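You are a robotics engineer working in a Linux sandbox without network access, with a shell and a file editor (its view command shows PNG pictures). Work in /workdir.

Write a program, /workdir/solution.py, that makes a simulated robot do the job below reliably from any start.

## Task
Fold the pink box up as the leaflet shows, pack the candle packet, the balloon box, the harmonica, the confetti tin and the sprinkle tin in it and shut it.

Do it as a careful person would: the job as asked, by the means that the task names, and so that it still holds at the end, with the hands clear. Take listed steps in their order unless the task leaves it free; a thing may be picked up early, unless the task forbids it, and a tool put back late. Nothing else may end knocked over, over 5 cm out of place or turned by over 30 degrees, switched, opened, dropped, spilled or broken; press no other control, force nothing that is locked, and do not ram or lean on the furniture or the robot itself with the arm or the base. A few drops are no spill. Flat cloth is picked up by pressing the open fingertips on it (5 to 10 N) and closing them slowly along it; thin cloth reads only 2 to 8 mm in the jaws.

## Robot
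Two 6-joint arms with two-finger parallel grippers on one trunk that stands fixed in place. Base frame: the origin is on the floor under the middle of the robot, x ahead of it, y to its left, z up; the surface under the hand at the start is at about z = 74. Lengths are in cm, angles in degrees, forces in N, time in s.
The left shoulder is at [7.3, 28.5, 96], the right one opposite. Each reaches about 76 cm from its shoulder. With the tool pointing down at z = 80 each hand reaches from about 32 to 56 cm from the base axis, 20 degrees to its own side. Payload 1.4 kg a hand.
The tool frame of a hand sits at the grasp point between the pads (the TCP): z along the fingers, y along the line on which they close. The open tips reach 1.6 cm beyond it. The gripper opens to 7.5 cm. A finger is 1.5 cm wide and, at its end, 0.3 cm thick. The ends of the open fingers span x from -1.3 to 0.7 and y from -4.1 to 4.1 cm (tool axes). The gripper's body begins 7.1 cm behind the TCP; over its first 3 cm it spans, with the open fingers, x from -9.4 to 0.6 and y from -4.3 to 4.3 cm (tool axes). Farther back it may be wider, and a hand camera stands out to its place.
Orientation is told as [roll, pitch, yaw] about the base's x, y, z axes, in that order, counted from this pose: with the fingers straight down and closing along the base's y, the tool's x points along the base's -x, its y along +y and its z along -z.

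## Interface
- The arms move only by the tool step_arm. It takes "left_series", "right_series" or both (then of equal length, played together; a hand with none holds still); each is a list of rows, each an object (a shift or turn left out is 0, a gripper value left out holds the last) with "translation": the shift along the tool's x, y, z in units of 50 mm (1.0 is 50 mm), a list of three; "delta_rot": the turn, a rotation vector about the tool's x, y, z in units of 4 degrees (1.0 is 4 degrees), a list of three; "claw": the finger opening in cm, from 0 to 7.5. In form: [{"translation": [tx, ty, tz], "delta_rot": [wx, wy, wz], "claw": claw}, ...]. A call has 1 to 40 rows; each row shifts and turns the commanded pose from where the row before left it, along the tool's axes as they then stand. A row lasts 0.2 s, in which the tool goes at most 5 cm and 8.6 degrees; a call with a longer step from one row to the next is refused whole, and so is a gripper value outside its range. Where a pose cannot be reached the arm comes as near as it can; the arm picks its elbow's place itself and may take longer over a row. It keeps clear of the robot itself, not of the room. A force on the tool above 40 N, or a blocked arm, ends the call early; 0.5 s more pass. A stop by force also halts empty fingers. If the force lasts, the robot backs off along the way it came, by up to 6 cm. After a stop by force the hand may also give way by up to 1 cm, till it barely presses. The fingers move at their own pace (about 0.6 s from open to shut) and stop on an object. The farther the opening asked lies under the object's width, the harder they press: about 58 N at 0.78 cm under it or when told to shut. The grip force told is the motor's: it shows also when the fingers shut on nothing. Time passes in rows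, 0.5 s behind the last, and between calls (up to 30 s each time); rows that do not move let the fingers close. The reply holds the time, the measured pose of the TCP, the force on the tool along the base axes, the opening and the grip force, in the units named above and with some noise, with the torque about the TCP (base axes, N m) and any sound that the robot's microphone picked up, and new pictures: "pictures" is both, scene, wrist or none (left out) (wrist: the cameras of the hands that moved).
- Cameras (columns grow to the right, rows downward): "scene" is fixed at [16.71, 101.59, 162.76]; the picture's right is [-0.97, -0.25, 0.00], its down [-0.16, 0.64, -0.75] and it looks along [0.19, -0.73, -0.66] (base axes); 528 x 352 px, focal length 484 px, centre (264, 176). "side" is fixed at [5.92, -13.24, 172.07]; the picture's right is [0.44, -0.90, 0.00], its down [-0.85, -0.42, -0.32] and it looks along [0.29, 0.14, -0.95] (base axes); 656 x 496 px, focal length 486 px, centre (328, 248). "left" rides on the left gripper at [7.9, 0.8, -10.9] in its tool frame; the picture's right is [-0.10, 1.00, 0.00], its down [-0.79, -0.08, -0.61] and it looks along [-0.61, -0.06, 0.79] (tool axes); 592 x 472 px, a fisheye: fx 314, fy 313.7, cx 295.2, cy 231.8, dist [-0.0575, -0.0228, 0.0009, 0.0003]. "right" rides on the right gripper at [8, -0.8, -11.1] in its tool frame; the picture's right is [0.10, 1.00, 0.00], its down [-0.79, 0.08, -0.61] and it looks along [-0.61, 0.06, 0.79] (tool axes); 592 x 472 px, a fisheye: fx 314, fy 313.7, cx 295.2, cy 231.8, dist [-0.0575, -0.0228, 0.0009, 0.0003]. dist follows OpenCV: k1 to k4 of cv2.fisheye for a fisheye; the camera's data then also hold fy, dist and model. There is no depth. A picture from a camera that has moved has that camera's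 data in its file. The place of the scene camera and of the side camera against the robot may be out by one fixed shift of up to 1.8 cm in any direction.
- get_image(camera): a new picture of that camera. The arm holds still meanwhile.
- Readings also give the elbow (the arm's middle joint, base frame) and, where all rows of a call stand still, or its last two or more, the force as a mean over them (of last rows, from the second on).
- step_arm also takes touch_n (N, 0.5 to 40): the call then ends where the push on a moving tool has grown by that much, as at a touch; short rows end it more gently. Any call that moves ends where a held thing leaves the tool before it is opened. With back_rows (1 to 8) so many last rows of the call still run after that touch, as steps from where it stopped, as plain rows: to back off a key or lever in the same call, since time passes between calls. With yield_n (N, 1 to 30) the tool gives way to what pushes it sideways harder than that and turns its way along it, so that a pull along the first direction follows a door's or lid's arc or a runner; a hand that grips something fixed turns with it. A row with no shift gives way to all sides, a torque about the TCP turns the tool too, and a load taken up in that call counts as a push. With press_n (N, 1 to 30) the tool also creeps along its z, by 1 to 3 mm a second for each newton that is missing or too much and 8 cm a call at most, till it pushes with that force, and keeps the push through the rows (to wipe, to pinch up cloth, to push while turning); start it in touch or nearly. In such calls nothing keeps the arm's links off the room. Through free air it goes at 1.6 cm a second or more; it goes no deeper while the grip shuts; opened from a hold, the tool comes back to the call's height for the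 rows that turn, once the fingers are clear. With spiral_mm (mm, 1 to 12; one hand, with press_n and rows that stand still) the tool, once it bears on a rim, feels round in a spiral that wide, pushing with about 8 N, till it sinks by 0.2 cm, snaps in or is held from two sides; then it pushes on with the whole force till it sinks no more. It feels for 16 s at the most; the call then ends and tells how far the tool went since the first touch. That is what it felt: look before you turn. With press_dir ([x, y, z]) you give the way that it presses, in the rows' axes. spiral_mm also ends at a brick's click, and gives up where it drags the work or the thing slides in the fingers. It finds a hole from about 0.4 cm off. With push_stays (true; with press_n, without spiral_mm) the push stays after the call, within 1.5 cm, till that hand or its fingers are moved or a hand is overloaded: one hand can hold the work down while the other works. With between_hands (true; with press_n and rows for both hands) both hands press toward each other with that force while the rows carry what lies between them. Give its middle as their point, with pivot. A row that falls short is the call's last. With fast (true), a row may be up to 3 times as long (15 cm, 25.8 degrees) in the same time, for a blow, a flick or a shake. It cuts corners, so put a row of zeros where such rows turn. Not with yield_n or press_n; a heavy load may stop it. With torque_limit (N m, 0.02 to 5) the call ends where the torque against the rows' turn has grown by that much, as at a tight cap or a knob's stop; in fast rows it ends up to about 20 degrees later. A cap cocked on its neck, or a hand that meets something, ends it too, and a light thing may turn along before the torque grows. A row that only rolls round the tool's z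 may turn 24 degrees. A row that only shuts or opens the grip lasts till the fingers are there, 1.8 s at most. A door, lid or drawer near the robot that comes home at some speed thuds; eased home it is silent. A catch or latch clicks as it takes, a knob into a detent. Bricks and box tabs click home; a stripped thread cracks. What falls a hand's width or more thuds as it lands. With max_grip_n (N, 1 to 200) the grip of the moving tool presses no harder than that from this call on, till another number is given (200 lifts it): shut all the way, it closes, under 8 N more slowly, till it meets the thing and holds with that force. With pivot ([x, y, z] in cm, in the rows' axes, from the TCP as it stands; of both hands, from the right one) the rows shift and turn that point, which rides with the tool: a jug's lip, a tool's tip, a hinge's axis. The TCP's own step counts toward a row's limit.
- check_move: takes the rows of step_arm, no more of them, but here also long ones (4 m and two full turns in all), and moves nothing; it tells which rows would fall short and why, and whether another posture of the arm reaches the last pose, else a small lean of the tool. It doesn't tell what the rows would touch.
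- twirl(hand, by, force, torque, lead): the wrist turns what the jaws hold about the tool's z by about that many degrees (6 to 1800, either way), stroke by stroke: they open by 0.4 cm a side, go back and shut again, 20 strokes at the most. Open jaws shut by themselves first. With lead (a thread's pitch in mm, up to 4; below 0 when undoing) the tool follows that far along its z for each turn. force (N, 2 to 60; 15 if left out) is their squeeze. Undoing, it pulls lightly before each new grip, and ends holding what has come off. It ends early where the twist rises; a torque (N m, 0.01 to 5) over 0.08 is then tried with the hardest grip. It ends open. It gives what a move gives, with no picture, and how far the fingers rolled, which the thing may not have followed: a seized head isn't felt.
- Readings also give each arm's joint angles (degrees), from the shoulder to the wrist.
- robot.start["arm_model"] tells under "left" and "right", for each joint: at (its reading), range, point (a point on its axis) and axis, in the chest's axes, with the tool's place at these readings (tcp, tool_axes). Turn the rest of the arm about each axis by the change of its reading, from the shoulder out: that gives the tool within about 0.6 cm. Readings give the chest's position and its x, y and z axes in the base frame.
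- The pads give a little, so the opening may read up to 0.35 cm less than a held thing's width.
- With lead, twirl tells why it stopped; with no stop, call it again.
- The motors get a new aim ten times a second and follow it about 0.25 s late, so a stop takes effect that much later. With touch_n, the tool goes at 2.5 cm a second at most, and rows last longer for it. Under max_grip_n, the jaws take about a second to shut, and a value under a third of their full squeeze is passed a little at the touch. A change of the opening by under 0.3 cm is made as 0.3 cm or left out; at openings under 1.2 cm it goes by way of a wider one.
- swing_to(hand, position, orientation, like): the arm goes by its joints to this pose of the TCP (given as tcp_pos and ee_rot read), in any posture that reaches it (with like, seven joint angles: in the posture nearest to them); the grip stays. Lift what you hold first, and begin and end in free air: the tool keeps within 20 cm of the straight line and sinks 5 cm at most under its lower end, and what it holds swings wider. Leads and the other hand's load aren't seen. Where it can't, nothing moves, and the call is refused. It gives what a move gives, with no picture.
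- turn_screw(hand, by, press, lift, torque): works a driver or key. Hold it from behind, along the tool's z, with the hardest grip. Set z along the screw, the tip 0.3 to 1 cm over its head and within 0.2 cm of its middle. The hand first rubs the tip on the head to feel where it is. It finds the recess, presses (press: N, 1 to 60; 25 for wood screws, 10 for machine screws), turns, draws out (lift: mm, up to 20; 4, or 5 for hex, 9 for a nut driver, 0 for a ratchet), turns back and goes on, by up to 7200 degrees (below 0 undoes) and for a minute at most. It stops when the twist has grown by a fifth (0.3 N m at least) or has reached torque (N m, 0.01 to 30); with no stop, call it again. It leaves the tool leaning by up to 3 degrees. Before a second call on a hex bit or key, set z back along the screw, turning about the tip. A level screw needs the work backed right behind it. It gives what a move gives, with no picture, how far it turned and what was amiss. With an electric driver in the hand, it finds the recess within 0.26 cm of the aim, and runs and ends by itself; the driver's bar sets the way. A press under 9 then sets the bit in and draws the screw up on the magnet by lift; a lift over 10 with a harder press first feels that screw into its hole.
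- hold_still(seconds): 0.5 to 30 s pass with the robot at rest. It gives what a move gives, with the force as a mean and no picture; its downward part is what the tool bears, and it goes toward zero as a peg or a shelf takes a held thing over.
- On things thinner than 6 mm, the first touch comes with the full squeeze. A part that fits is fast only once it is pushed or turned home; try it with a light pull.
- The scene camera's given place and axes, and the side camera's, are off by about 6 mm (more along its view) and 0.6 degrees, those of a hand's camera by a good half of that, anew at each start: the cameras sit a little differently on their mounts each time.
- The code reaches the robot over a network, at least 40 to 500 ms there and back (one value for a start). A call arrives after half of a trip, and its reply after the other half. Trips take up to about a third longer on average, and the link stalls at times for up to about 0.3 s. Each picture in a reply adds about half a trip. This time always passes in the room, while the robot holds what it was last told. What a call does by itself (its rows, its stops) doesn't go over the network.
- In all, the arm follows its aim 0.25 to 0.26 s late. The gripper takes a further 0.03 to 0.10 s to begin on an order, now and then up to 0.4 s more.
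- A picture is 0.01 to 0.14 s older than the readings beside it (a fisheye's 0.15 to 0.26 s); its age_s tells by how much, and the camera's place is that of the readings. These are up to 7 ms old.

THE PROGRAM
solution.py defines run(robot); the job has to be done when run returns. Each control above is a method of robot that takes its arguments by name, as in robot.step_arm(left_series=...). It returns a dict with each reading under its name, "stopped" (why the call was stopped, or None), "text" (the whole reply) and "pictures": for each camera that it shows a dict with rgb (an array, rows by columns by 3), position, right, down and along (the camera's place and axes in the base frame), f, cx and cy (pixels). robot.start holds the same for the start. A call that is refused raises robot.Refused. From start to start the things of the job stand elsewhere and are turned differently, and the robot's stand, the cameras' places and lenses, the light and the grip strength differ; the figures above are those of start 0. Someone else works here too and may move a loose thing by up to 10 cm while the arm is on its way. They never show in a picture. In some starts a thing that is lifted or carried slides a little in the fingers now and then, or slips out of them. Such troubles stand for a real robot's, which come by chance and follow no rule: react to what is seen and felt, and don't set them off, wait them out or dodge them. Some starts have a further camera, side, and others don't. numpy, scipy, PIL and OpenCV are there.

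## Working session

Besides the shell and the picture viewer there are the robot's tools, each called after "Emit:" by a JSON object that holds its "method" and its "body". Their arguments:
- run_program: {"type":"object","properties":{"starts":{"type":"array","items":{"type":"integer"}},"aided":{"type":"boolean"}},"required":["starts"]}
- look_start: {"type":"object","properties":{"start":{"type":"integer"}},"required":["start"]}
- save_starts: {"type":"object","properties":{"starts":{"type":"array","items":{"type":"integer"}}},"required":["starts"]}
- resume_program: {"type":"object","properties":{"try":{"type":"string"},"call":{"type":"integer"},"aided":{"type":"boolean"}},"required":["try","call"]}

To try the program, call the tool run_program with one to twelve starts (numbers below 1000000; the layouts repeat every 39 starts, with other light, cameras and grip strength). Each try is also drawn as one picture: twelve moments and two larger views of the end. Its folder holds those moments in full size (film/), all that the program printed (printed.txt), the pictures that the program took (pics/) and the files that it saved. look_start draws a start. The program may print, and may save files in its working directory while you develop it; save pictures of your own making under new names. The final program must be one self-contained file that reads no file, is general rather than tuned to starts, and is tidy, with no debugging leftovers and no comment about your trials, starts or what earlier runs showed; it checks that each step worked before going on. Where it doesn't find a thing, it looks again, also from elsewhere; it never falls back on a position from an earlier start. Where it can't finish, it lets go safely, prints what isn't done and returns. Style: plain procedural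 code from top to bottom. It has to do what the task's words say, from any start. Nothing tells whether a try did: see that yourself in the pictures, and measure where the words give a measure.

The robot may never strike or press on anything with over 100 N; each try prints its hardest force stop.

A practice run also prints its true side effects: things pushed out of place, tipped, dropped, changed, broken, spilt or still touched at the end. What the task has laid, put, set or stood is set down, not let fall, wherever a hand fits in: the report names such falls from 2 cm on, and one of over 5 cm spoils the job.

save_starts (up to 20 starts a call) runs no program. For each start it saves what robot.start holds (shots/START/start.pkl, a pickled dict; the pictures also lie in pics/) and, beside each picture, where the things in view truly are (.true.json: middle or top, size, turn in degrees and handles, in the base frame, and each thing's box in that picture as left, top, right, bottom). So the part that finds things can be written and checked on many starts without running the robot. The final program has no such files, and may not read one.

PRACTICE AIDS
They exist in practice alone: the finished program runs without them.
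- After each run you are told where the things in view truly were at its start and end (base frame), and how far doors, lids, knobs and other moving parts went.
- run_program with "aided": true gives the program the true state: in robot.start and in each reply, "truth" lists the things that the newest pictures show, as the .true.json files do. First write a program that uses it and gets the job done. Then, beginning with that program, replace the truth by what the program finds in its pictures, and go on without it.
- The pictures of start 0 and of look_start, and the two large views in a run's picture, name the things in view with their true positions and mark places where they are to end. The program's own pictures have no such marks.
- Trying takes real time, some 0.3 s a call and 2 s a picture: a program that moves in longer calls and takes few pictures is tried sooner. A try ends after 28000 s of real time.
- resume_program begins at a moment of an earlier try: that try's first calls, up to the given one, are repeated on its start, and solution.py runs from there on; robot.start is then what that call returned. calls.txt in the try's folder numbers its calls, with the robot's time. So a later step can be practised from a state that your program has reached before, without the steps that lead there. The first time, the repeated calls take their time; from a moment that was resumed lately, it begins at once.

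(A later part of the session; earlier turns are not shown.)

```bash
cd /workdir; cat dev/fold.py | head -420
```

```text
from core import *
import core
NAME={'sideL':'left side','sideR':'right side','fearL':'left front ear','fearR':'right front ear','bearL':'left back ear','bearR':'right back ear',
 'front':'front wall','top':'wall top','inner':'inner wall','back':'back wall','lid':'lid','flap':'lid flap','wingL':'left lid wing','wingR':'right lid wing'}
def follow():
    t=truth();track()
    for n,m in NAME.items():
        if m in t: S['ang'][n]=t[m]['now']
    v=polar(.67,ang('top'))+polar(3.71,ang('top')+ang('inner'));S['ang']['hood']=np.degrees(np.arctan2(v[2],v[1]))
def ang(n): return S['ang'].get(n,0.)
def state(tag,*names,h='left'):
    t=truth();n=S['now'];b=bpose();names=[k for m in names for k in (('front','top','inner') if m=='hood' else (m,))]
    print(f"[{tag}",*[f"{k}={t[NAME[k]]['now']:.0f}" if NAME[k] in t else k+'?' for k in names],f"w{n[h+'_grip_width']:.1f} g{n[h+'_grasp_force']:.0f}",
      *([] if not b else ['b%.1f,%.1f,%.1f/%.0f/%.0f'%(*put(inv(S['box']),b[0]),b[1]-byaw(),b[2])]),end='] ')
def crease(n):
    """Frame of a crease: x along it, y out along the unfolded panel, z toward the inside."""
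    par,p,a,_=PANELS[n];a=np.array([*a,0.])
    return S['box']@fold(S['ang'])[par]@frame(np.c_[a,np.cross([0,0,1],a),[0,0,1]],[*p,THICK/2])
def polar(r,a,off=0): a=np.radians(a);return np.array([0,r*np.cos(a)+off*np.sin(a),r*np.sin(a)-off*np.cos(a)])
def tip(flip,y=0): return np.array([-.2,y*flip,1.6])
def jaws(K,e,p,flip,y=0,lean=0): return K@at(rx(e-90)@ry(lean)@rz(90-90*flip)@DOWN,p,tip(flip,y))
def ease(h,T):
    q=q_of(h,T)
    return -99 if q is None else min(margin(q),3*((balls(h,q)[7:,0]-RADII[7:]).min()-17))
def hop(h,T,claw=None,dz=6.):
    """Goes to T from above."""
    top=max(S[h]['aim'][2,3],T[2,3]+dz,TABLE+9)
    if top>S[h]['aim'][2,3]+.5: go(h,above(h,S[h]['aim'],top-S[h]['aim'][2,3]))
    route(h,above(h,T,top-T[2,3]),claw);A=S[h]['aim']
    if g:=set().union(*[graze(blend(A,T,s),S[h]['claw']) for s in np.linspace(0,1,25)])-{'base'}: print('\n  !! hop grazes',g)
    go(h,shift(T,[0,0,1]));go(h,T,step=.6)
def finger_points(w):
    return np.array([(.65-u*(1.6+.35*d),s*(w/2+v*min(2.3,.35+.42*d)),1.6-d) for s in(1,-1) for d in np.arange(0,8,.3) for u in(0,.5,1) for v in(0,1)])
BODY=np.array([(x,y,z) for x in np.linspace(-9.4,.6,11) for y in np.linspace(-4.3,4.3,7) for z in(-7.1,-8.5,-10)]+[(8+x,y,-11.3+z) for x in(-2,0,2) for y in(-2.5,0,2.5) for z in(-2,0,1.5)])
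def graze(T,w,tol=.2):
    P=put(inv(S['box'])@T,BODY if w is None else finger_points(w));out=set()
    for n,F in fold(S['ang']).items():
        Q=put(inv(F),P);poly=np.array(PANELS[n][3],np.float32)
        if any(cv2.pointPolygonTest(poly,(float(x),float(y)),False)>0 for x,y,_ in Q[np.abs(Q[:,2]-THICK/2)<tol]): out.add(n)
    return out
def route(h,T,claw=None):
    """Goes to T by the joints, bending the way round the other arm if need be."""
    O=balls(other(h),q_of(other(h),S[other(h)]['aim']));a,b=q_of(h,S[h]['aim']),q_of(h,T);best=[]
    for aside in(0,4,8,12):
        bend=np.array([-aside*1.2,0,0,0,0,0]);way=[a+(b-a)*s+bend*min(1,3*s,3-3*s) for s in np.linspace(0,1,10)]
        best.append((min(2.5,*[clearance(balls(h,q),O) for q in way[1:-1]])-aside/100,aside,way))
    _,aside,way=max(best)
    for q in (way[3::3] if aside else way[-1:]): go(h,T_of(h,q),claw=claw,joint=True)
def raise_side(n,h='left',N=28):
    K=crease(n);flip=max((1,-1),key=lambda f:min(ease(h,jaws(K,e,[0,-2,0],f)) for e in(88,120)))
    def P(e,w,d,z=.07,N=N,lat=0,claw=-1,**k):
        go(h,jaws(K,e,[0,-d,z],flip,-w/2),push=K[:3,:3]@[0,-lat,-N],point=tip(flip,-w/2),claw=w if claw==-1 else claw,**k)
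    hop(h,jaws(K,87,[0,-.9,1],flip,-2.8),claw=5.6);send(pictures='wrist')
    for k in range(9):
        follow();K=crease(n);th=ang(n)
        if th<4:
            P(86.5,5.6,.9,1,N=0,step=1);P(86.5,5.6,.9,N=0,step=.5);P(86.5,5.6,.9,step=.5,rows=4);send()
            P(86.5,4.7,.6,step=2,claw=0);send(rest=5,max_grip_n=12 if th<3 else 16);state('sq',n)
            w=S['now'][h+'_grip_width'];e=106 if th<3 else 118;P(e,w,.6,step=.4,claw=None);send();state('top',n)
            P(e,5.6,.6,1.5,N=0,step=1);send(max_grip_n=200);state('open',n);print();continue
        o=3.9*np.sin(np.radians(th));P(88,7.5,3.1,1.5,N=0,step=2);P(88,7.5,3.1,N=0,step=.5);P(88,7.5,3.1,step=.5,rows=4)
        P(88,2.65+3.9*np.cos(np.radians(th)),3.1,step=.5,rows=2,lat=3)
        for a in th+np.array([.35,.7,1])*min(42,25+th):
            v=polar(3.9,a)[1:]+[2.8,-.27];D=np.linalg.norm(v);w=np.sqrt(D*D-o*o)-.15;phi=np.degrees(np.arctan2(v[1],v[0])-np.arcsin(o/D))
            P(90+phi,w,3.1,step=.9,lat=4)
        send();state('top',n);last=th>25
        if last:
            for w in np.arange(w-.6,2.4,-.6): phi*=.7;P(90+phi,w,3.1,step=.9,lat=4)
            send();state('slid',n)
        P(90+phi,7.5,3.1,step=.9,rows=4);P(90,7.5,3.1,1.5,N=0,step=1);send();state('open',n);print()
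        if last: follow();return
def pinch_side(n,x=0,h='left',flip=None):
    K=crease(n);flip=flip or max((1,-1),key=lambda f:min(ease(h,jaws(K,e,[x,0,0],f)) for e in(80,112)))
    hop(h,jaws(K,90,[x,2.3,.6],flip),claw=5.6);go(h,jaws(K,90,[x,.4,.6],flip),claw=1.6,step=.4);go(h,jaws(K,90,[x,0,.6],flip),claw=0);wait(h,2)
    return flip
def let_go(n,flip,x=0,h='left'):
    K=crease(n);go(h,jaws(K,90,[x,1.8,.8],flip),claw=5,step=1,rows=3);go(h,jaws(K,90,[x,1.8,5.5],flip))
def sweep_ear(n,h='left',N=25):
    sx,sy=(-1 if n[-1]=='L' else 1),(-1 if n[0]=='f' else 1)
    def pose(az,w,flip,z=0):
        out=np.array([sx*np.cos(np.radians(az)),sy*np.sin(np.radians(az)),0]);K=S['box']@frame(np.c_[np.cross(out,[0,0,1]),out,[0,0,1]],[sx*(9.65-2.2),sy*(6.33-2.),.2+z])
        return jaws(K,94,[0,0,0],flip,-w/2)
    flip=max((1,-1),key=lambda f:min(ease(h,pose(az,4,f)) for az in(38,100)))
    hop(h,pose(38,7.5,flip),claw=7.5);go(h,push=[0,0,-N],point=tip(flip,-3.75),step=.5,rows=3);send(pictures='wrist');state('in',n,'side'+n[-1])
    for az,w in((48,6.),(65,5.),(85,3.5),(100,2.),(100,.8)):
        go(h,pose(az,w,flip),push=[0,0,-N],point=tip(flip,-w/2),claw=w,step=.5);send();state(az,n,'side'+n[-1])
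    go(h,pose(100,6,flip),push=[0,0,-N],point=tip(flip,-3),claw=6,step=.9,rows=3);go(h,pose(100,6,flip,1),step=1);go(h,pose(100,6,flip,7));send(pictures='wrist');state('out',n,'side'+n[-1]);print(flip);follow()
def carry(n,x,y,yaw,at_x=0,h='left'):
    B=S['gauge']@frame(rz(yaw),[x,y,74]);K=crease(n)
    f=max((1,-1),key=lambda f:min(ease(h,D@jaws(K,90,[at_x,0,0],f)) for D in(np.eye(4),B@inv(S['box']))))
    pinch_side(n,at_x,h,f);send();S['box']=B;K=crease(n)
    go(h,jaws(K,90,[at_x,0,.6],f),push=[0,0,-1],step=1.5)
    let_go(n,f,at_x,h);send(pictures='wrist');state('rest',n);follow();print()
def about(K,a,T): return K@frame(rx(a))@inv(K)@T
def brake(n,side,betas,h='left'):
    K=crease(side);C=crease(n);x=np.clip(put(inv(K),C[:3,3])[0],-2.5,2.5);lean=-np.sign(x)*35
    def poses(f): T=jaws(K,90,[x,0,.9],f,lean=lean);return [T,*[about(C,-b,T) for b in betas]]
    f=max((1,-1),key=lambda f:min(ease(h,T) for T in poses(f)));P=poses(f);print(f,[round(ease(h,T)) for T in P])
    hop(h,jaws(K,90,[x,2.3,.9],f,lean=lean),claw=5.6);go(h,jaws(K,90,[x,.4,.9],f,lean=lean),claw=1.6,step=.4);go(h,P[0],claw=0);send(rest=3,pictures='wrist');state('pinch',side,n)
    for b,T in zip(betas,P[1:]):
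        go(h,T,push=[0,0,-3],step=1.2);send();state(b,side,n,'top','inner')
    send_pics()
    for T in P[-2::-1]: go(h,T,step=1.5)
    go(h,jaws(K,90,[x,1.8,1],f,lean=lean),claw=5,step=1,rows=3);go(h,jaws(K,90,[x,1.8,7],f,lean=lean));send(pictures='wrist');state('rest',side,n,'top','inner');follow();print()
def send_pics(h='left'): wait(h);send(pictures='both')
ROLL=('front','top','inner','sideL','sideR','fearL','fearR')
def raise_front(h='left',x=0):
    K=crease('front');th=ang('front')+.5*ang('top')+.4*ang('inner');e=max(th+3,31);r=max(1.2,.95/np.sin(np.radians(th)))+.3
    J=lambda e,p,y=0:jaws(K,e,p+[x,0,0],-1,y,30)
    hop(h,J(e,polar(10,th,.9),1.5),claw=3);go(h,J(e,polar(r,th,.4),1.5),step=1);send(pictures='wrist');state('in',*ROLL)
    go(h,J(e,polar(r,th,.25),.8),claw=1.6,step=.4);go(h,J(e,polar(r,e)),claw=0);wait(h,2);send();state('shut',*ROLL);print()
    for a in(60,90,105,120):
        for b in np.linspace(e,a,4)[1:]: go(h,J(b,polar(r,b)),push=[0,0,-6],step=1.2)
        e=a;send();state(a,*ROLL);print()
    for b in(105,90,75,60): go(h,J(b,polar(r,b)),step=1.2)
    go(h,claw=2);wait(h,2);go(h,J(60,polar(6,60)),step=1);send(pictures='wrist');state('rest',*ROLL);follow();print()
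def strip(a,b,s): return polar(3.92,a)+polar(.67,(a+b)/2)+polar(s,b)
def pick(h,poses,leans=(0,15,30,38,-15,-30)):
    """The flip and lean at which a hand reaches all poses best."""
    O=balls(other(h),q_of(other(h),S[other(h)]['aim']))
    def room(T):
        q=q_of(h,T)
        if q is None: return -99
        b=balls(h,q);return min(margin(q),q[2]-25,3*clearance(b,O),6*((b[7:,0]-RADII[7:]).min()-17),10*((b[:-2,2]-RADII[:-2]).min()-74.3))
    best=max((min(15,*[room(T) for T in poses(f,l)])-abs(l)/10,f,l) for f in(1,-1) for l in leans)
    if best[0]<3: print('!! room',h,best)
    return best[1:]
def anchor(x,y,N=15,h='left',e=130):
    K=S['box']@frame(rz(180),[x,y,THICK]);P=lambda f,l:[jaws(K,e,[0,0,.15],f,0,l)];f,l=pick(h,P,(20,30))
    hop(h,P(f,l)[0],claw=0);go(h,push=[0,0,-N],step=.5,rows=3)
def lift_off(h,dz=8): go(h,step=1,rows=2);go(h,above(h,S[h]['aim'],dz))

WIDTH={'sideL':3.9,'sideR':3.9,'wingL':2.88,'wingR':2.88,'flap':3.0,'inner':3.71,'hood':4.38}
ALONG={'wingL':17.5,'wingR':-17.5}
def hinge(n): return crease('top' if n=='hood' else n)@frame(p=[ALONG.get(n,0),0,0])
def ratchet(n,h='left',N=24,goal=24,d=3.):
    W=WIDTH[n];K=hinge(n);flip=max((1,-1),key=lambda f:min(ease(h,jaws(K,e,[0,-2,0],f)) for e in(88,115)))
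    def P(e,w,d,z=.07,N=N,lat=0,claw=-1,**k):
        go(h,jaws(K,e,[0,-d,z],flip,-w/2),push=K[:3,:3]@[0,-lat,-N],point=tip(flip,-w/2),claw=w if claw==-1 else claw,**k)
    hop(h,jaws(K,87,[0,-.9,1],flip,-W/2-.85),claw=W+1.7);send(pictures='wrist')
    for k in range(7):
        follow();K=hinge(n);th=ang(n)
        if th>goal: return flip
        if th<4:
            P(86.5,W+1.7,.9,1,N=0,step=1);send();settle(h);P(86.5,W+1.7,.9,N=0,step=.5);P(86.5,W+1.7,.9,step=.5,rows=4);send()
            print(put(inv(K)@where(h),tip(flip,-W/2-.85)),end='')
            P(86.5,W+.8,.6,step=2,claw=0);send(rest=5,max_grip_n=12 if th<3 else 16);state('sq',n,h=h)
            w=S['now'][h+'_grip_width'];e=106 if th<3 and n!='hood' else 116;P(e,w,.6,step=.4,claw=None);send();state('top',n,h=h)
            P(e,W+1.7,.6,1.5,N=0,step=1);send(max_grip_n=200);state('open',n,h=h);print();continue
        o=W*np.sin(np.radians(th));w=min(7.5,W+d+.7);P(88,w,d,1.5,N=0,step=2);P(88,w,d,N=0,step=.5);P(88,w,d,step=.5,rows=4)
        P(88,d-.45+W*np.cos(np.radians(th)),d,step=.5,rows=2,lat=3)
        for a in th+np.array([.35,.7,1])*min(42,28+th):
            v=polar(W,a)[1:]+[d-.3,-.27];D=np.linalg.norm(v);w=np.sqrt(D*D-o*o)-.15;phi=np.degrees(np.arctan2(v[1],v[0])-np.arcsin(o/D))
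            P(90+phi,w,d,step=.9,lat=4)
        send();state('top',n,h=h)
        P(90+phi,7.5,d,step=.9,rows=4);P(90,7.5,d,1.5,N=0,step=1);send();state('open',n,h=h);print()
    follow();return flip


def overfold(n,steps,h='left',N=8,x=0,e=None,r=.8,deep=None):
    W=WIDTH[n];K=hinge(n);th=ang(n);e=e or min(90,th+28);root=np.array([x,0,0])+(polar(.67,35) if n=='hood' else 0);W-=.67*(n=='hood')
    flip,lean=pick(h,lambda f,l:[jaws(K,a,root+polar(r,a),f,0,l) for a in(e,90,max(steps))]+[jaws(K,e,root+polar(W+3,e),f,0,l)]);print(flip,lean)
    J=lambda e,p,y=0:jaws(K,e,p+root,flip,y,lean)
    w=W*np.sin(np.radians(e-th))+1.6
    hop(h,J(e,polar(W+1.5,e,-.7),-w/2),claw=w);go(h,J(e,polar(r+.3,e,-.7),-w/2),step=1.2);send();settle(h)
    go(h,J(e,polar(r+.2,e,-.3),-.8),claw=1.6,step=.4);go(h,J(e,polar(r,e)),claw=0);wait(h,2);send();state('shut',n,h=h)
    for a in steps:
        for b in np.linspace(e,a,3)[1:]: go(h,J(b,polar(r,b)),push=[0,0,-N],step=1.2)
        e=a;send();D=inv(K)@where(h);state(a,n,h=h);print(round(np.degrees(np.arctan2(-D[2,2],-D[1,2]))),put(D,tip(flip)),K[:3,:3].T@S['now'][h+'_contact_force'])
    back=deep or max(70,.55*(e-10))
    for b in np.linspace(e,back,4)[1:]: go(h,J(b,polar(r,b)),step=1.5)
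    go(h,claw=2.);wait(h,2)
    if deep:
        go(h,jaws(K,deep,[x,0,.15],flip,0,lean),push=[0,0,-8],step=.4);go(h,push=[0,0,-8],claw=0);wait(h,2);send();state('deep',n,h=h)
        go(h,J(80,polar(.5,80)),claw=3,step=.5)
    go(h,J(back,polar(W+2,back)),step=1.2);send(pictures='wrist');state('rest',n,h=h);print();follow()


def lift_front(h='right',x=0,N=22,f=-1,l=30):
    K=crease('front')@frame(p=[-x,0,0]);dz=.85*np.sin(np.radians(abs(l)));extra=np.zeros(6)
    def P(tag,e,y,z,F,w=7.5,side=1,gain=.6,**k):
        go(h,jaws(K,e,np.r_[0,y,z]+polar(dz,e),f,side*w/2,l),push=K[:3,:3]@[0,-F[0],F[1]],point=tip(f,side*w/2),claw=w,step=.6,more=extra,**k)
        if tag: send();extra[:]+=gain*lack(h);state(tag,*ROLL,h=h);print((K[:3,:3].T@miss(h))[1:],(K[:3,:3].T@S['now'][h+'_contact_force']).round(0)[1:])
    hop(h,jaws(K,58,np.r_[0,7.4,1.]+polar(dz,58),f,3.75,l),claw=7.5);P('',58,5.6,.25,(0,0));send(pictures='wrist');settle(h)
    P('',58,4.3,.15,(0,0));P('push',58,4.3,.15,(5,0),gain=0)
    swing(h,K,lambda a:jaws(K,58+a/4,polar(4.2,a)+polar(dz,58+a/4),f,3.75,l),tip(f,3.75),82,4.5,lambda a:45+a/6,ROLL)
    extra*=0
    for phi in(55,28): p=polar(4.3,phi+2);P('',58+phi/4,p[1],p[2],(0,0))
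    P('back',66,4.2,.7,(0,0))
    P('a',70,2.3,.7,(0,0))
    P('b',82,1.9,1.1,(3,1.5))
    P('c',90,1.,1.3,(5,1),6.4)
    P('d',91,.05,1.,(6,0),5.4)
    P('e',91,.05,.3,(6,0),5.4)
    P('',91,-5.35,.13,(6,-N),5.4,-1,rows=4);extra*=0;P('hold',91,-5.35,.13,(0,-N),5.4,-1,rows=2)
    return K,f,l
def stand_side(n,y=2.5,h='left',fl=None,z=1.5):
    K=crease(n)@frame(p=[y if n=='sideL' else -y,0,0])
    f,l=fl or pick(h,lambda f,l:[jaws(K,90,[0,0,z],f,0,l) for z in(1.3,8)],(0,15,30,45,-15,-30,-45));print(f,l)
    J=lambda y,z:jaws(K,90,[0,y,z],f,0,l)
    hop(h,J(1.8,z),claw=4.6);send();settle(h);go(h,J(-1.9,z),claw=3.6,step=.4,push=K[:3,:3]@[0,-2,0]);wait(h,2);send(pictures='wrist');state('stood',*ROLL);print()
    return J
def release(J,h='left'):
    go(h,J(.6,2.5),claw=4,step=.6);go(h,J(1.,7));send(pictures='wrist');state('free',*ROLL);print()


def span(K,I,O,f,l,dz=0):
    """Jaw pose and opening that put the inner and outer fingertip at two points of a crease's cross-section."""
    v=np.subtract(O,I);w=np.hypot(*v);e=90+np.degrees(np.arctan2(v[1],v[0]));c=np.add(I,O)/2
    return jaws(K,e,np.r_[0,c]+polar(dz,e),f,0,l),w
def sound(): return S['now'].get('heard','')

def hold_wall(n,y=0.,h='left',d=4.2,N=22,fl=None):
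    K=crease(n)@frame(p=[y if n=='sideL' else -y,0,0])
    f,l=fl or pick(h,lambda f,l:[jaws(K,92,[0,-d,z],f,-3.5,l) for z in(.5,8)],(0,15,30,-15,-30));print(f,l);dz=.85*np.sin(np.radians(abs(l)))
    def P(w,z=.13,N=N,lat=0,**k): go(h,jaws(K,92,[0,-d,z+dz],f,-w/2,l),push=K[:3,:3]@[0,-lat,-N],point=tip(f,-w/2),claw=w,**k)
    hop(h,jaws(K,92,[0,-d,1+dz],f,-3.75,l),claw=7.5);send();settle(h);P(7.5,N=0,step=.5);P(7.5,step=.5,rows=4);P(d+.1,lat=3,step=.4);send(pictures='wrist');state('stood',*ROLL,'bearR');print()
    return K,f,l
def poke_side(n,y=3.,h='left'):
    sx=-1 if n=='sideL' else 1;K=lambda x,z:S['box']@frame(rz(180),[sx*x,y,z])
    J=lambda x,z,f,l:jaws(K(x,z),112,[0,0,0],f,0,l);f,l=pick(h,lambda f,l:[J(x,2.6,f,l) for x in(13.5,10)],(30,));print(f,l)
    hop(h,J(14.3,2.3,f,l),claw=0);go(h,J(12.3,2.3,f,l),step=1);go(h,J(10.4,2.8,f,l),push=bdir([-sx*4,0,0]),step=.6);send(pictures='wrist');state('poke',*ROLL)
    go(h,J(13.5,2.8,f,l),step=1);go(h,above(h,S[h]['aim'],6));send();state('free',*ROLL);print()


def close_hood(h='right',x=0,f=-1,l=30):
    K=crease('front')@frame(p=[-x,0,0]);dz=.85*np.sin(np.radians(abs(l)))
    def P(tag,e,y,z,w,side,F=None,fix=True,**k):
        go(h,jaws(K,e,np.r_[0,y,z]+polar(dz,e),f,side*w/2,l),push=None if F is None else K[:3,:3]@[0,-F[0],F[1]],point=tip(f,side*w/2),claw=w,step=.6,**k)
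        if tag:
            send();m=K[:3,:3].T@miss(h)
            if fix: trim(h,.3,1)
            state(tag,*ROLL,h=h);print(m[1:],put(inv(K)@where(h),tip(f,side*w/2))[1:],(K[:3,:3].T@S['now'][h+'_contact_force']).round(0),sound())
    P('',90,.13,.6,5.4,1,(3,0),rows=3)
    P('up',88,0,3.4,5.4,1,(3,1),False)
    P('ridge',88,-.5,4.9,5.4,1,(3,-1),False)
    P('on',88,-2.2,5.4,5.4,1,(3,-4),False)
    P('press',86,-2.5,3.9,5.4,1,(1,-7))
    P('',84,-2.5,3.9,2,1);P('shut',88,-2.5,3.9,.1,1,rows=4)
    P('',105,-2.6,4.1,.1,-1);P('wide',110,-2.6,4.1,4.2,-1,rows=5,fix=False)
    P('down',84,-2.5,3.6,4.2,-1)
    P('45',86,-2.2,2.8,2.6,-1)
    P('70',90,-1.4,1.7,1.6,-1,(0,-2),False)
    P('90',90,-.8,1.2,.93,-1,(0,0),False)
    send_pics(h);save('rolled')
    P('sq',90,-.6,1.2,.5,-1,(0,0),False,rows=3)


def hood_pt(phi,t,i,s,off=0): return polar(3.92,phi)+polar(.67,phi+t)+polar(s,phi+t+i,off)
def unhold(h='left'):
    a=S[h];T=a['aim'];w=a['claw'];side=-np.sign((T[:3,1]@(T[:3,3]-S['box'][:3,3])))
    go(h,T@frame(p=[0,-side*(7.5-w)/2,0]),push=None,claw=7.5,step=.8,rows=3);lift_off(h,8)
def push_hood(h='left',x=6.,f=-1,l=-3):
    K=crease('front')@frame(p=np.array([-x,-.15,4.1]));E=lambda a:np.interp(a,(130,180,265),(152,145,139))
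    spot=lambda a:polar(np.interp(a,(130,170),(3.3,2.9)),a)
    go(h,jaws(K,152,spot(110)+[0,-5,4],f,0,l),claw=0,joint=True);go(h,jaws(K,152,spot(118)+[0,0,1.3],f,0,l),step=1.5);send(pictures='wrist');settle(h)
    go(h,jaws(K,152,spot(125),f,0,l),step=.5);send()
    swing(h,K,lambda a:jaws(K,E(a),spot(a),f,0,l),tip(f),255,5,lambda a:max(10,165-a),ROLL,stride=16)
    send_pics(h)


def stroke(n,flip,peak,h='left',N=24,d=3.,most=34):
    W=WIDTH[n];K=hinge(n);th=ang(n);o=W*np.sin(np.radians(th));w=min(7.5,W+d+.7)
    def P(e,w,z=.07,N=N,lat=0,**k): go(h,jaws(K,e,[0,-d,z],flip,-w/2),push=K[:3,:3]@[0,-lat,-N],point=tip(flip,-w/2),claw=w,**k)
    def touch(a):
        v=polar(W,a)[1:]+[d-.3,-.27];D=np.linalg.norm(v)
        return np.degrees(np.arctan2(v[1],v[0])-np.arcsin(min(o/D,1))),np.sqrt(max(D*D-o*o,0))-.15
    top=max(a for a in np.arange(th,peak+.1,1.) if touch(a)[0]<=most)
    P(88,w,1.5,N=0,step=2);P(88,w,N=0,step=.5);P(88,w,step=.5,rows=4);P(88,d-.45+W*np.cos(np.radians(th)),step=.5,rows=2,lat=3)
    for a in np.linspace(th,top,5)[1:]: phi,w=touch(a);P(90+phi,w,step=.9,lat=4)
    send();state('top%d'%top,n,h=h)
    P(90+phi,7.5,step=.9,rows=4);P(90,7.5,1.5,N=0,step=1);send();state('open',n,h=h);print();follow();return top

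def ang_now(n): return truth().get(NAME[n],{}).get('now',999)

def swing(h,K,pose,point,goal,force,skew=lambda a:0,show=(),most=14,stride=18):
    """Pushes a panel round its crease; pose(a) puts the finger on it at angle a, and the push grows while the panel lags."""
    arm=lambda T:put(inv(K)@T,point)[1:]
    grid=np.arange(goal-160,goal+40,5.);table=np.unwrap([np.arctan2(*arm(pose(a))[::-1]) for a in grid]);mid=table[20]
    now=lambda:float(np.interp((np.arctan2(*arm(where(h))[::-1])-mid+np.pi)%(2*np.pi)-np.pi+mid,table,grid))
    a=now();push=force/2
    for k in range(18):
        b=min(goal,a+(stride if k else stride/2));m=np.degrees(np.interp((a+b)/2,grid,table))
        go(h,pose(b),push=K[:3,:3]@polar(-push*np.tan(np.radians(skew(a))),m,-push),point=point,step=.6,rows=4);send(pictures='wrist');a=now();v=arm(where(h))
        state('%.0f>%.0f r%.1f F%.1f'%(b,a,np.hypot(*v),push),*show,h=h);print(sound())
        if a>goal-4: return True
        push=float(np.clip(push+(0 if k else force/2)+np.clip(1.5*np.radians(b-a)*np.hypot(*v),-.7,1.3),0,most))
    return False


def roll_over(n,flip,h='left',N=28,show=2,G=6.5):
    W=WIDTH[n];K=hinge(n);th=ang(n);d=7.35-W*np.cos(np.radians(th));I=np.array([.2-d,.13])
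    def P(phi,w,z=.07,N=N,lat=0,out=0,**k): go(h,jaws(K,90+phi,[0,out-d,z],flip,-w/2),push=K[:3,:3]@[0,-lat,-N],point=tip(flip,-w/2),claw=w,**k)
    def touch(a):
        o=np.interp(a,(th,75,130,175),(max(1,W*np.sin(np.radians(th))),.8,.8,.55))
        v=polar(W,a,.13)[1:]-I;D=np.linalg.norm(v);phi=np.degrees(np.arctan2(v[1],v[0])-np.arcsin(o/D))
        if a<90+phi: return phi,np.sqrt(D*D-o*o)
        v=polar(W-o,a,.13)[1:]-I
        return np.degrees(np.arctan2(v[1],v[0])),np.linalg.norm(v)
    P(-2,7.5,2.5,N=0,out=.7,step=2);P(-2,7.5,.6,N=0,out=.7,step=1);P(-2,7.5,.45,N=0,step=.5);send();settle(h);P(-2,7.5,N=0,step=.5);P(-2,7.5,step=.5,rows=4);w=7.1;P(-2,w,step=.5,rows=2,lat=3)
    for k,a in enumerate(np.linspace(th,176,16)[1:]):
        lat=3*np.clip((160-a)/40,0,1);phi,w1=touch(a);w=min(w,w1);P(phi,w,step=2,lat=lat);wait(h)
        if k%show==0: send(max_grip_n=G);state('%d/%d'%(a,phi),n,h=h)
    for a in(160,140,115,90): P(*touch(a),step=.9)
    P(10,7.,step=.9,rows=2);P(10,7,1,N=0,step=1);P(5,7,5,N=0,step=1.5);send(pictures='wrist',max_grip_n=200);state('rest',n,h=h);print();follow()


def press_ridge(h='right',x=0,N=20):
    K=crease('front')@frame(p=[-x,-.69,4.22])
    J=lambda f,l,z=0:jaws(K,60,[0,0,z]+polar(.85*np.sin(np.radians(abs(l))),60),f,0,l);f,l=pick(h,lambda f,l:[J(f,l)]);print(f,l)
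    hop(h,J(f,l,.5),claw=0);send(pictures='wrist');settle(h);go(h,J(f,l),step=.3);go(h,push=[0,0,-N],point=tip(f),rows=4);send();state('ridge','top',h=h);print(put(inv(K)@where(h),tip(f)))
def tuck_ear(n,h='left',r=2.9):
    sx=-1 if n[-1]=='L' else 1
    spot=lambda a,z=2.3:[sx*(9.65-r*np.sin(np.radians(a))),6.33+r*np.cos(np.radians(a)),z]
    J=lambda p,f,l:jaws(S['box']@frame(rz(90),p),90,[0,0,0],f,0,l);a0=ang(n)-38
    f,l=pick(h,lambda f,l:[J(spot(a,z),f,l) for a,z in((a0,9),(a0,2.3),(90,2.3),(155,2.3))],(0,15,-15));print(f,l)
    hop(h,J(spot(a0),f,l),claw=0);send(pictures='wrist');settle(h)
    for a in np.linspace(a0,150,9)[1:]: go(h,J(spot(a),f,l),step=1.,push=bdir([-sx*np.cos(np.radians(a)),-np.sin(np.radians(a)),0]))
    send();state(150,n)
    go(h,J(spot(157),f,l),push=bdir([sx*2.5,0,0]),rows=2);send();state('flat',n)
    go(h,J(spot(140),f,l),rows=2);go(h,J(spot(140,8),f,l));send(pictures='wrist');state('rest',n);print();follow()
def lid_frame(total,back=None):
    back=min(total,88) if back is None else back
    return S['box']@fold({'back':back,'lid':total-back})['lid']
def lift_lid(h='left',n='wingL',goal=68):
    sx=-1 if n[-1]=='L' else 1
    J=lambda a,f,l,z=1.1:jaws(lid_frame(a)@frame(rz(90),[sx*9.22,17.5,0]),90,[0,0,z],f,0,35)
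    f,l=pick(h,lambda f,l:[J(a,f,l) for a in(0,45,goal)],(0,));print(f)
    hop(h,J(0,f,l),claw=3);send(pictures='wrist');settle(h);go(h,claw=0);wait(h,4);send(max_grip_n=20);state('pinch',n)
    for k,a in enumerate(np.linspace(0,goal,11)[1:]):
        go(h,J(a,f,l),step=1.5,push=lid_frame(a)[:3,2]*1.5)
        if k%2: send();state(a,'back','lid',n)
    for a in np.linspace(goal,35,4)[1:]: go(h,J(a,f,l),step=1.5)
    go(h,claw=3);wait(h,2);go(h,J(35,f,l,7));send(pictures='both',max_grip_n=200);state('rest','back','lid',n);print();follow()
SHUT=('back','lid','flap','wingL','wingR')
def close_lid(h='left',s=9.8):
    E=lambda a:np.interp(a,(60,170),(35,65))
    spot=lambda a,off=0:put(inv(S['box'])@lid_frame(a),[0,10.57+s,-.25-off-2.5*np.sin(np.radians(max(0,58-a)))])
    J=lambda a,f,l,off=0:jaws(S['box'],E(a),spot(a,off),f,0,l);a0=ang('back')+ang('lid')
    f,l=pick(h,lambda f,l:[J(a,f,l) for a in(a0,90,135,180)],(0,15,-15));print(f,l)
    hop(h,shift(J(a0,f,l,1),bdir([0,3,0])),claw=0);go(h,J(a0,f,l,.5),step=1.5);send(pictures='wrist')
    for a in [*np.linspace(a0,120,5)[1:],135,145,155,162,168,174,180]:
        go(h,J(a,f,l),push=lid_frame(a)[:3,2]*2,step=1.2);send(pictures='wrist');state('%d'%a,*SHUT);print(sound(),inv(S['box'])[:3,:3]@miss(h))
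        if a==145: save('half')
    for N in(5,10,16,24):
        go(h,push=[0,0,-N],rows=3);send(pictures='wrist');state('N%d'%N,*SHUT);print(sound(),inv(S['box'])[:3,:3]@miss(h))
    save('pressed');lift_off(h);send(pictures='both');state('free',*SHUT);print(sound())
```

```bash
cd /workdir; cat dev/box.py dev/kin.py dev/rec.py tools/dry.py tools/common.py tools/mont.py; cat dev/vis0.py; ls runs | tail -5; nproc
```

```text
import numpy as np,cv2
from scipy.spatial.transform import Rotation as Ro
from scipy.optimize import least_squares
from scipy.ndimage import map_coordinates
from kin import *
THICK=.26
def mirror(half): return half+[(-x,y) for x,y in half[::-1]]
# name: parent, a point of the crease, its direction, outline
PANELS={'base':(None,(0,0),(1,0),mirror([(9.65,-6.65),(9.65,6.65)])),
 'front':('base',(0,-6.65),(-1,0),mirror([(9.75,-6.65),(9.75,-10.57)])),
 'top':('front',(0,-10.57),(-1,0),mirror([(9.35,-10.57),(9.35,-11.24)])),
 'inner':('top',(0,-11.24),(-1,0),mirror([(9.3,-11.24),(9.1,-14.95),(7.1,-14.95),(6.9,-15.28),(3.8,-15.28),(3.6,-14.95)])),
 'back':('base',(0,6.65),(1,0),mirror([(9.55,6.65),(9.55,10.57)])),
 'lid':('back',(0,10.57),(1,0),mirror([(9.1,10.57),(9.1,22.89)])),
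 'flap':('lid',(0,22.89),(1,0),mirror([(8.45,22.89),(7.35,25.9)]))}
for s,k in ((-1,'L'),(1,'R')):
    m=lambda pts:[(s*x,y) for x,y in pts]
    PANELS['side'+k]=('base',(s*9.65,0),(0,-s),m([(9.65,-6.33),(13.55,-6.33),(13.55,6.33),(9.65,6.33)]))
    PANELS['fear'+k]=('side'+k,(0,-6.33),(-1,0),m([(9.95,-6.33),(9.95,-11.25),(12.4,-11.25),(13.35,-9.4),(13.35,-6.33)]))
    PANELS['bear'+k]=('side'+k,(0,6.33),(1,0),m([(9.9,6.33),(13.3,6.33),(13.3,8.9),(12.3,10.85),(9.9,10.85)]))
    PANELS['wing'+k]=('lid',(s*9.22,0),(0,-s),m([(9.1,11.1),(10.2,11.7),(11.3,13.),(12.1,14.7),(12.1,21.05),(9.1,22.2)]))
def frame(R=np.eye(3),p=(0,0,0)):
    T=np.eye(4);T[:3,:3]=R;T[:3,3]=p;return T
def put(T,P): return np.asarray(P,float)@T[:3,:3].T+T[:3,3]
def inv(T): return frame(T[:3,:3].T,-T[:3,:3].T@T[:3,3])
def turn(v): return Ro.from_rotvec(np.radians(v)).as_matrix()
def fold(ang):
    T={}
    for n,(par,p,a,_) in PANELS.items():
        if par is None: T[n]=np.eye(4);continue
        R=turn(np.array([*a,0])*ang.get(n,0.));p=np.array([*p,THICK/2]);T[n]=T[par]@frame(R,p-R@p)
    return T
def proj(pic,T,P):
    d=(P-T[:3,3])@T[:3,:3]
    x,y,z=d[...,0],d[...,1],d[...,2]
    if pic.get('model')=='fisheye':
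        r=np.hypot(x,y)+1e-9; t=np.minimum(np.arctan2(r,z),1.45); k=pic['dist']
        td=t*(1+k[0]*t**2+k[1]*t**4+k[2]*t**6+k[3]*t**8)
        return np.stack([pic['cx']+pic['f']*td*x/r,pic['cy']+pic['fy']*td*y/r],-1)
    return np.stack([pic['cx']+pic['f']*x/z,pic['cy']+pic['f']*y/z],-1)
def rays(pic,q):
    q=np.asarray(q,float);x=(q[...,0]-pic['cx'])/pic['f'];y=(q[...,1]-pic['cy'])/pic.get('fy',pic['f'])
    if pic.get('model')!='fisheye': return np.stack([x,y,np.ones_like(x)],-1)
    r=np.hypot(x,y)+1e-9;t=r.copy();k=pic['dist']
    for _ in range(12): t=r/(1+k[0]*t**2+k[1]*t**4+k[2]*t**6+k[3]*t**8);t=np.minimum(t,1.45)
    return np.stack([np.sin(t)*x/r,np.sin(t)*y/r,np.cos(t)],-1)
def cam(pic):
    u,_,v=np.linalg.svd(np.array([pic['right'],pic['down'],pic['along']],float).T)
    return frame(u@v,pic['position'])
def rim():
    out={}
    for n,(_,_,_,poly) in PANELS.items():
        poly=np.array(poly);area=np.sum(poly[:,0]*np.roll(poly[:,1],-1)-poly[:,1]*np.roll(poly[:,0],-1))
        if area<0: poly=poly[::-1]
        P=[];D=[];ring=[]
        for a,b in zip(poly,np.roll(poly,-1,0)):
            l=np.linalg.norm(b-a);k=max(1,int(l/.45))
            ring+=[a+(b-a)*i/k for i in range(k)]
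            if l>1: P+=[a+(b-a)*(i+.5)/k for i in range(k)];D+=[(b-a)/l]*k
        out[n]=(np.array(ring),np.array(P),np.array(D))
    return out
RIM=rim()
def lift(P,z): return np.c_[P,np.full(len(P),z)]
def silhouette(pic,C,F):
    mask=np.zeros(pic['rgb'].shape[:2],np.uint8)
    for n,(ring,_,_) in RIM.items():
        for z in (0,THICK/2,THICK):
            cv2.fillPoly(mask,[np.round(proj(pic,C,put(F[n],lift(ring,z)))*16).astype(np.int32)],1,shift=4)
    return mask
def pinkness(rgb):
    f=cv2.GaussianBlur(rgb.astype(np.float32),(0,0),.8)
    return f[...,0]-f[...,1]
def edges(pic,C,ang,w):
    """Silhouette points of the model with the pink edge found across each."""
    F=fold(ang);mask=silhouette(pic,C,F);f=pic.setdefault('pink',pinkness(pic['rgb']));out=[]
    for name,(_,P,D) in RIM.items():
        P3=lift(P,THICK);D3=lift(D,0);N3=np.c_[D[:,1],-D[:,0],np.zeros(len(P))];c=put(inv(F[name]),C[:3,3])
        P3[(((c-P3)*N3).sum(1)>0)==(c[2]>0),2]=0.
        at=lambda X:proj(pic,C,put(F[name],X))
        q=at(P3);t=at(P3+.1*D3)-q;t/=np.linalg.norm(t,axis=1)[:,None]+1e-9;n=np.c_[t[:,1],-t[:,0]]
        sm=lambda d:map_coordinates(mask,(q+d*n).T[::-1],order=0,cval=1)
        a,b=(sm(3)|sm(6)),(sm(-3)|sm(-6));n[a>b]*=-1;use=a!=b
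        s=np.arange(-w-4,w+4.01,.5);xy=q[:,None]+s[None,:,None]*n[:,None]
        v=map_coordinates(f,[xy[...,1],xy[...,0]],order=1)
        g=(v[:,:-4]-v[:,4:])[:,5:-5];k=np.clip(g.argmax(1),1,g.shape[1]-2);i=np.arange(len(P))
        d=np.minimum(g[i,k-1]-2*g[i,k]+g[i,k+1],-1e-3);off=s[k+7]+.5*np.clip(.5*(g[i,k-1]-g[i,k+1])/d,-1,1)
        ok=use&(v[i,k+1]>15)&(v[i,k+13]<-10)
        if ok.any(): out.append((name,P3[ok],(q+off[:,None]*n)[ok],n[ok]))
    return out
def nudge(C,x): return frame(turn(x[3:6])@C[:3,:3],C[:3,3]+x[:3])
def misfit(pic,C,ang,found):
    F=fold(ang)
    return np.concatenate([((proj(pic,C,put(F[name],P))-q)*n).sum(1) for name,P,q,n in found]+[np.zeros(0)])
def fit(pic,C,ang,free={},widths=(25,20,12,6,4,3),sp=2.,sr=4.):
    x=np.zeros(6+len(free));sig=np.r_[[sp]*3,[sr]*3,list(free.values())]
    cur=lambda x:(nudge(C,x),{**ang,**{n:ang.get(n,0)+v for n,v in zip(free,x[6:])}})
    for w in widths:
        found=edges(pic,*cur(x),w)
        r=least_squares(lambda x:np.r_[misfit(pic,*cur(x),found),2*x/sig],x,loss='soft_l1',f_scale=w/6);x=r.x
    e=misfit(pic,*cur(x),found)
    return (*cur(x),found,e)
def draw(pic,C,ang,found=()):
    im=pic['rgb'].copy();F=fold(ang)
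    for n,(ring,_,_) in RIM.items():
        cv2.polylines(im,[np.round(proj(pic,C,put(F[n],lift(ring,THICK/2)))*16).astype(np.int32)],True,(0,0,255),1,cv2.LINE_AA,4)
    for _,_,q,_ in found:
        for a in q: cv2.circle(im,tuple(int(round(v)) for v in a),1,(255,255,0),-1)
    return im
MOUNT={h:frame(np.linalg.qr(np.array([[.098*g,.995,0],[-.788,.078*g,-.611],[-.609,.06*g,.791]]).T)[0],(8.03,-.78*g,-11.05)) for h,g in SG.items()}
for h in SG:
    R=MOUNT[h][:3,:3];R*=np.sign([R[1,0],-R[0,1],R[2,2]])
def tip_pixels(pic,h):
    g=cv2.GaussianBlur(pic['rgb'].astype(np.float32).max(2),(0,0),.7);out=[]
    for cx,cy in {'left':[(217,197),(378,185)],'right':[(213,186),(374,198)]}[h]:
        w=cv2.resize(g[cy-24:cy+40,cx-32:cx+32],None,fx=4,fy=4,interpolation=cv2.INTER_CUBIC)
        dark=np.percentile(w[200:],15);m=w<(dark+np.median(w[:120]))/2
        n,lab,st,_=cv2.connectedComponentsWithStats(m.astype(np.uint8));k=1+st[1:,4].argmax()
        v,u=np.nonzero(lab==k);top=v<v.min()+12
        out.append([cx-32+(u[top].mean()+.5)/4-.5,cy-24+(v[top].mean()+.5)/4-.5])
    return np.array(out)
import numpy as np
from scipy.spatial.transform import Rotation as Ro
DOWN=np.diag([-1.,1.,-1.])
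T0=np.array([[0,0,1.],[0,1,0],[-1,0,0]])
SG={'left':-1,'right':1}
LIM=np.array([[-148,173],[-88,118],[2,175],[-88,88],[2,178],[-118,118.]])
def rx(a): a=np.radians(a);c,s=np.cos(a),np.sin(a);return np.array([[1,0,0],[0,c,-s],[0,s,c]])
def ry(a): a=np.radians(a);c,s=np.cos(a),np.sin(a);return np.array([[c,0,s],[0,1,0],[-s,0,c]])
def rz(a): a=np.radians(a);c,s=np.cos(a),np.sin(a);return np.array([[c,-s,0],[s,c,0],[0,0,1]])
def rot(e): return rz(e[2])@ry(e[1])@rx(e[0])@DOWN
def eul(R): return Ro.from_matrix(R@DOWN).as_euler('xyz',degrees=True)
def chain(h,q):
    g=SG[h];A=rz(g*q[0]);o=np.array([6.,-30.*g,96.])
    p2=o+A@[2,0,0];B=A@ry(q[1]);p3=p2+B@[0,0,26.4];C=B@ry(q[2]-90);p4=p3+C@[24.5,0,6.]
    D=C@ry(q[3]);p5=p4+D@[7.4,0,0];E=D@rz(-g*(q[4]-90));F=E@rx(g*q[5])
    pts=np.array([o,p2,p3,p4,p5,p5]);ax=np.array([[0,0,g],A[:,1],A[:,1],A[:,1],-g*D[:,2],g*E[:,0]])
    return p5+F@[16.63,0,-4.4],F@T0,pts,ax
def fk(h,q): return chain(h,q)[:2]
def jac(h,q):
    p,R,pts,ax=chain(h,q)
    return np.vstack([np.cross(ax,p-pts).T,ax.T])
def ik(h,p,R):
    g=SG[h];F=R@T0.T;W=np.asarray(p)-F@[16.63,0,-4.4]-[6.,-30.*g,96.]
    yaw=np.degrees(np.arctan2(W[1],W[0]));G=rz(-yaw)@F
    a5=np.degrees(np.arcsin(np.clip(G[1,0],-1,1)));ph=np.degrees(np.arctan2(-G[2,0],G[0,0]))
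    if ph<-100: ph+=360
    X=(ry(ph)@rz(a5)).T@G;a6=np.degrees(np.arctan2(X[2,1],X[1,1]))
    u=np.hypot(W[0],W[1])-2-7.4*np.cos(np.radians(ph));v=W[2]+7.4*np.sin(np.radians(ph))
    L1,L2=26.4,np.hypot(24.5,6);c=(u*u+v*v-L1*L1-L2*L2)/(2*L1*L2)
    if abs(c)>1: return None
    e=np.arccos(c);q2=np.degrees(np.arctan2(u,v)-np.arctan2(L2*np.sin(e),L1+L2*np.cos(e)))
    q3=np.degrees(e+np.arctan2(6,24.5))
    return np.array([g*yaw,q2,q3,ph-q2-q3+90,90-g*a5,g*a6])
def margin(q): return -99 if q is None else float(np.min(np.minimum(q-LIM[:,0],LIM[:,1]-q)))
def pose(r,h): return np.array(r[h+'_tcp_pos'],float),rot(r[h+'_ee_rot'])
def joints(r,h): return np.delete(np.array(r[h+'_joint angles'],float),2)
import pickle, time
class Rec:
    """Records all calls into log.pkl in the run folder."""
    def __init__(s, robot):
        s.r=robot; s.start=robot.start; s.Refused=robot.Refused; s.f=open('log.pkl','wb'); s.n=0
        s.note('start',None,robot.start)
    def note(s,name,args,rep):
        pickle.dump((name,args,rep),s.f); s.f.flush()
    def __getattr__(s,name):
        fn=getattr(s.r,name)
        def call(**k):
            rep=fn(**k); s.n+=1; s.note(name,k,rep); return rep
        return call
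def load(path):
    out=[]
    with open(path+'/log.pkl','rb') as f:
        while True:
            try: out.append(pickle.load(f))
            except EOFError: return out
"""Kinematics-only dry run of solution.py from a checkpoint."""
import sys,os,runpy;sys.path.insert(0,'/workdir/dev')
os.chdir('/workdir/tmp')
import fold as fold_,core,numpy as np
from core import *
class Fake:
    Refused=RuntimeError
    start={};n=0
    def reply(s):
        r=dict(S['now']);r['stopped']=None
        for h in HANDS:
            T=T_of(h,q_of(h,S[h]['aim'])-S[h]['off']);r[h+'_tcp_pos']=T[:3,3];r[h+'_ee_rot']=eul(T[:3,:3]);r[h+'_joint angles']=np.insert(q_of(h,T),2,0);r[h+'_grip_width']=S[h]['claw']
        return r
    def step_arm(s,**k):
        s.n+=1;Q={}
        for h in HANDS:
            rows=k.get(h+'_series',[]);T=S[h]['cmd'];Q[h]=[]
            for r in rows[::-1]:
                assert np.linalg.norm(r['translation'])<1 and np.linalg.norm(r.get('delta_rot',0))<2.14,r
                q=q_of(h,T);Q[h].insert(0,q+S[h]['off']-S[h].get('sag',0))
                T=T@inv(frame(turn(4*np.array(r.get('delta_rot',[0,0,0.]))),5*np.array(r['translation'])))
        n=max(map(len,Q.values()));worst={}
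        if n<40:
          for i in range(n):
            B=[balls(h,Q[h][i] if Q[h] else q_of(h,S[h]['aim'])) for h in HANDS];v={'arms':clearance(*B)}
            for h,b in zip(HANDS,B):
                if Q[h]: v['table '+h]=(b[:-2,2]-RADII[:-2]).min()-TABLE+.5;v['body '+h]=(b[7:,0]-RADII[7:]).min()-17
            for a,x in v.items():
                if x<worst.get(a,(0,))[0]: worst[a]=(round(float(x),1),i,n)
        for h in HANDS:
            if g:=set().union(*[fold_.graze(T_of(h,q),None,.6) for q in Q[h][::2]+Q[h][-1:]]): worst['body '+h]=g
        if worst: print('\n  !! call',s.n,worst)
        return s.reply()
    def hold_still(s,**k): return s.reply()
    def swing_to(s,**k): return s.reply()
    def get_image(s,camera): return {'pictures':{camera:None}}
core.DRY=True
runpy.run_path('/workdir/solution.py')['run'](Fake())
import json,pickle,glob,numpy as np,cv2
from PIL import Image
def truth(s):
    th={}
    for f in glob.glob(f'/workdir/shots/{s}/pics/*.true.json'):
        for t in json.load(open(f))['things']: th[t['name']]=t
    return th
def start(s): return pickle.load(open(f'/workdir/shots/{s}/start.pkl','rb'))
def project(pic,P):
    P=np.asarray(P,float); d=P-np.array(pic['position'])
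    x=d@np.array(pic['right']);y=d@np.array(pic['down']);z=d@np.array(pic['along'])
    if pic.get('model')=='fisheye':
        r=np.hypot(x,y)+1e-9; t=np.arctan2(r,z); k=pic['dist']
        td=t*(1+k[0]*t**2+k[1]*t**4+k[2]*t**6+k[3]*t**8)
        return np.stack([pic['cx']+pic['f']*td*x/r,pic['cy']+pic['fy']*td*y/r],-1)
    return np.stack([pic['cx']+pic['f']*x/z,pic['cy']+pic['f']*y/z],-1)
def ortho(pic,c,yaw,xr,yr,ppc,z):
    y=np.radians(yaw);R=np.array([[np.cos(y),-np.sin(y)],[np.sin(y),np.cos(y)]])
    u,v=np.meshgrid(np.arange(xr[0],xr[1],1/ppc),np.arange(yr[1],yr[0],-1/ppc))
    p=np.stack([u,v],-1)@R.T+np.array(c[:2])
    P=np.concatenate([p,np.full(u.shape+(1,),z)],-1)
    q=project(pic,P).astype(np.float32)
    return cv2.remap(pic['rgb'],q[...,0],q[...,1],cv2.INTER_CUBIC)
import sys,glob,os
from PIL import Image,ImageDraw
def mont(files,cols,out='/workdir/tmp/a.png',scale=1.0,crop=None):
    ims=[Image.open(f).convert('RGB') for f in files]
    if crop: ims=[i.crop(crop) for i in ims]
    ims=[i.resize((int(i.width*scale),int(i.height*scale)),Image.LANCZOS) for i in ims]
    w=max(i.width for i in ims);h=max(i.height for i in ims)
    W=Image.new('RGB',(w*cols,h*((len(ims)+cols-1)//cols)))
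    for k,(i,f) in enumerate(zip(ims,files)):
        ImageDraw.Draw(i).text((3,3),os.path.basename(f),fill=(255,255,0));W.paste(i,(w*(k%cols),h*(k//cols)))
    W.save(out)
if __name__=='__main__':
    mont(sys.argv[3:],int(sys.argv[1]),scale=float(sys.argv[2]))
import numpy as np,cv2
from scipy.spatial.transform import Rotation as Ro
from scipy.optimize import least_squares
from scipy.ndimage import map_coordinates
def proj(pic,C,A,P):
    d=(P-C)@A
    x,y,z=d[...,0],d[...,1],d[...,2]
    if pic.get('model')=='fisheye':
        r=np.hypot(x,y)+1e-9; t=np.arctan2(r,z); k=pic['dist']
        td=t*(1+k[0]*t**2+k[1]*t**4+k[2]*t**6+k[3]*t**8)
        return np.stack([pic['cx']+pic['f']*td*x/r,pic['cy']+pic['fy']*td*y/r],-1)
    return np.stack([pic['cx']+pic['f']*x/z,pic['cy']+pic['f']*y/z],-1)
def cam(pic):
    A=np.array([pic['right'],pic['down'],pic['along']],float).T
    u,_,v=np.linalg.svd(A)
    return np.array(pic['position'],float),u@v
def ortho(pic,C,A,xr,yr,ppc,z):
    u,v=np.meshgrid(np.arange(xr[0],xr[1],1/ppc),np.arange(yr[1],yr[0],-1/ppc))
    q=proj(pic,C,A,np.stack([u,v,np.full(u.shape,z)],-1)).astype(np.float32)
    return cv2.remap(pic['rgb'],q[...,0],q[...,1],cv2.INTER_CUBIC)
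078_start35
079_start35
080_start35
081_start35
082_start35
2
```

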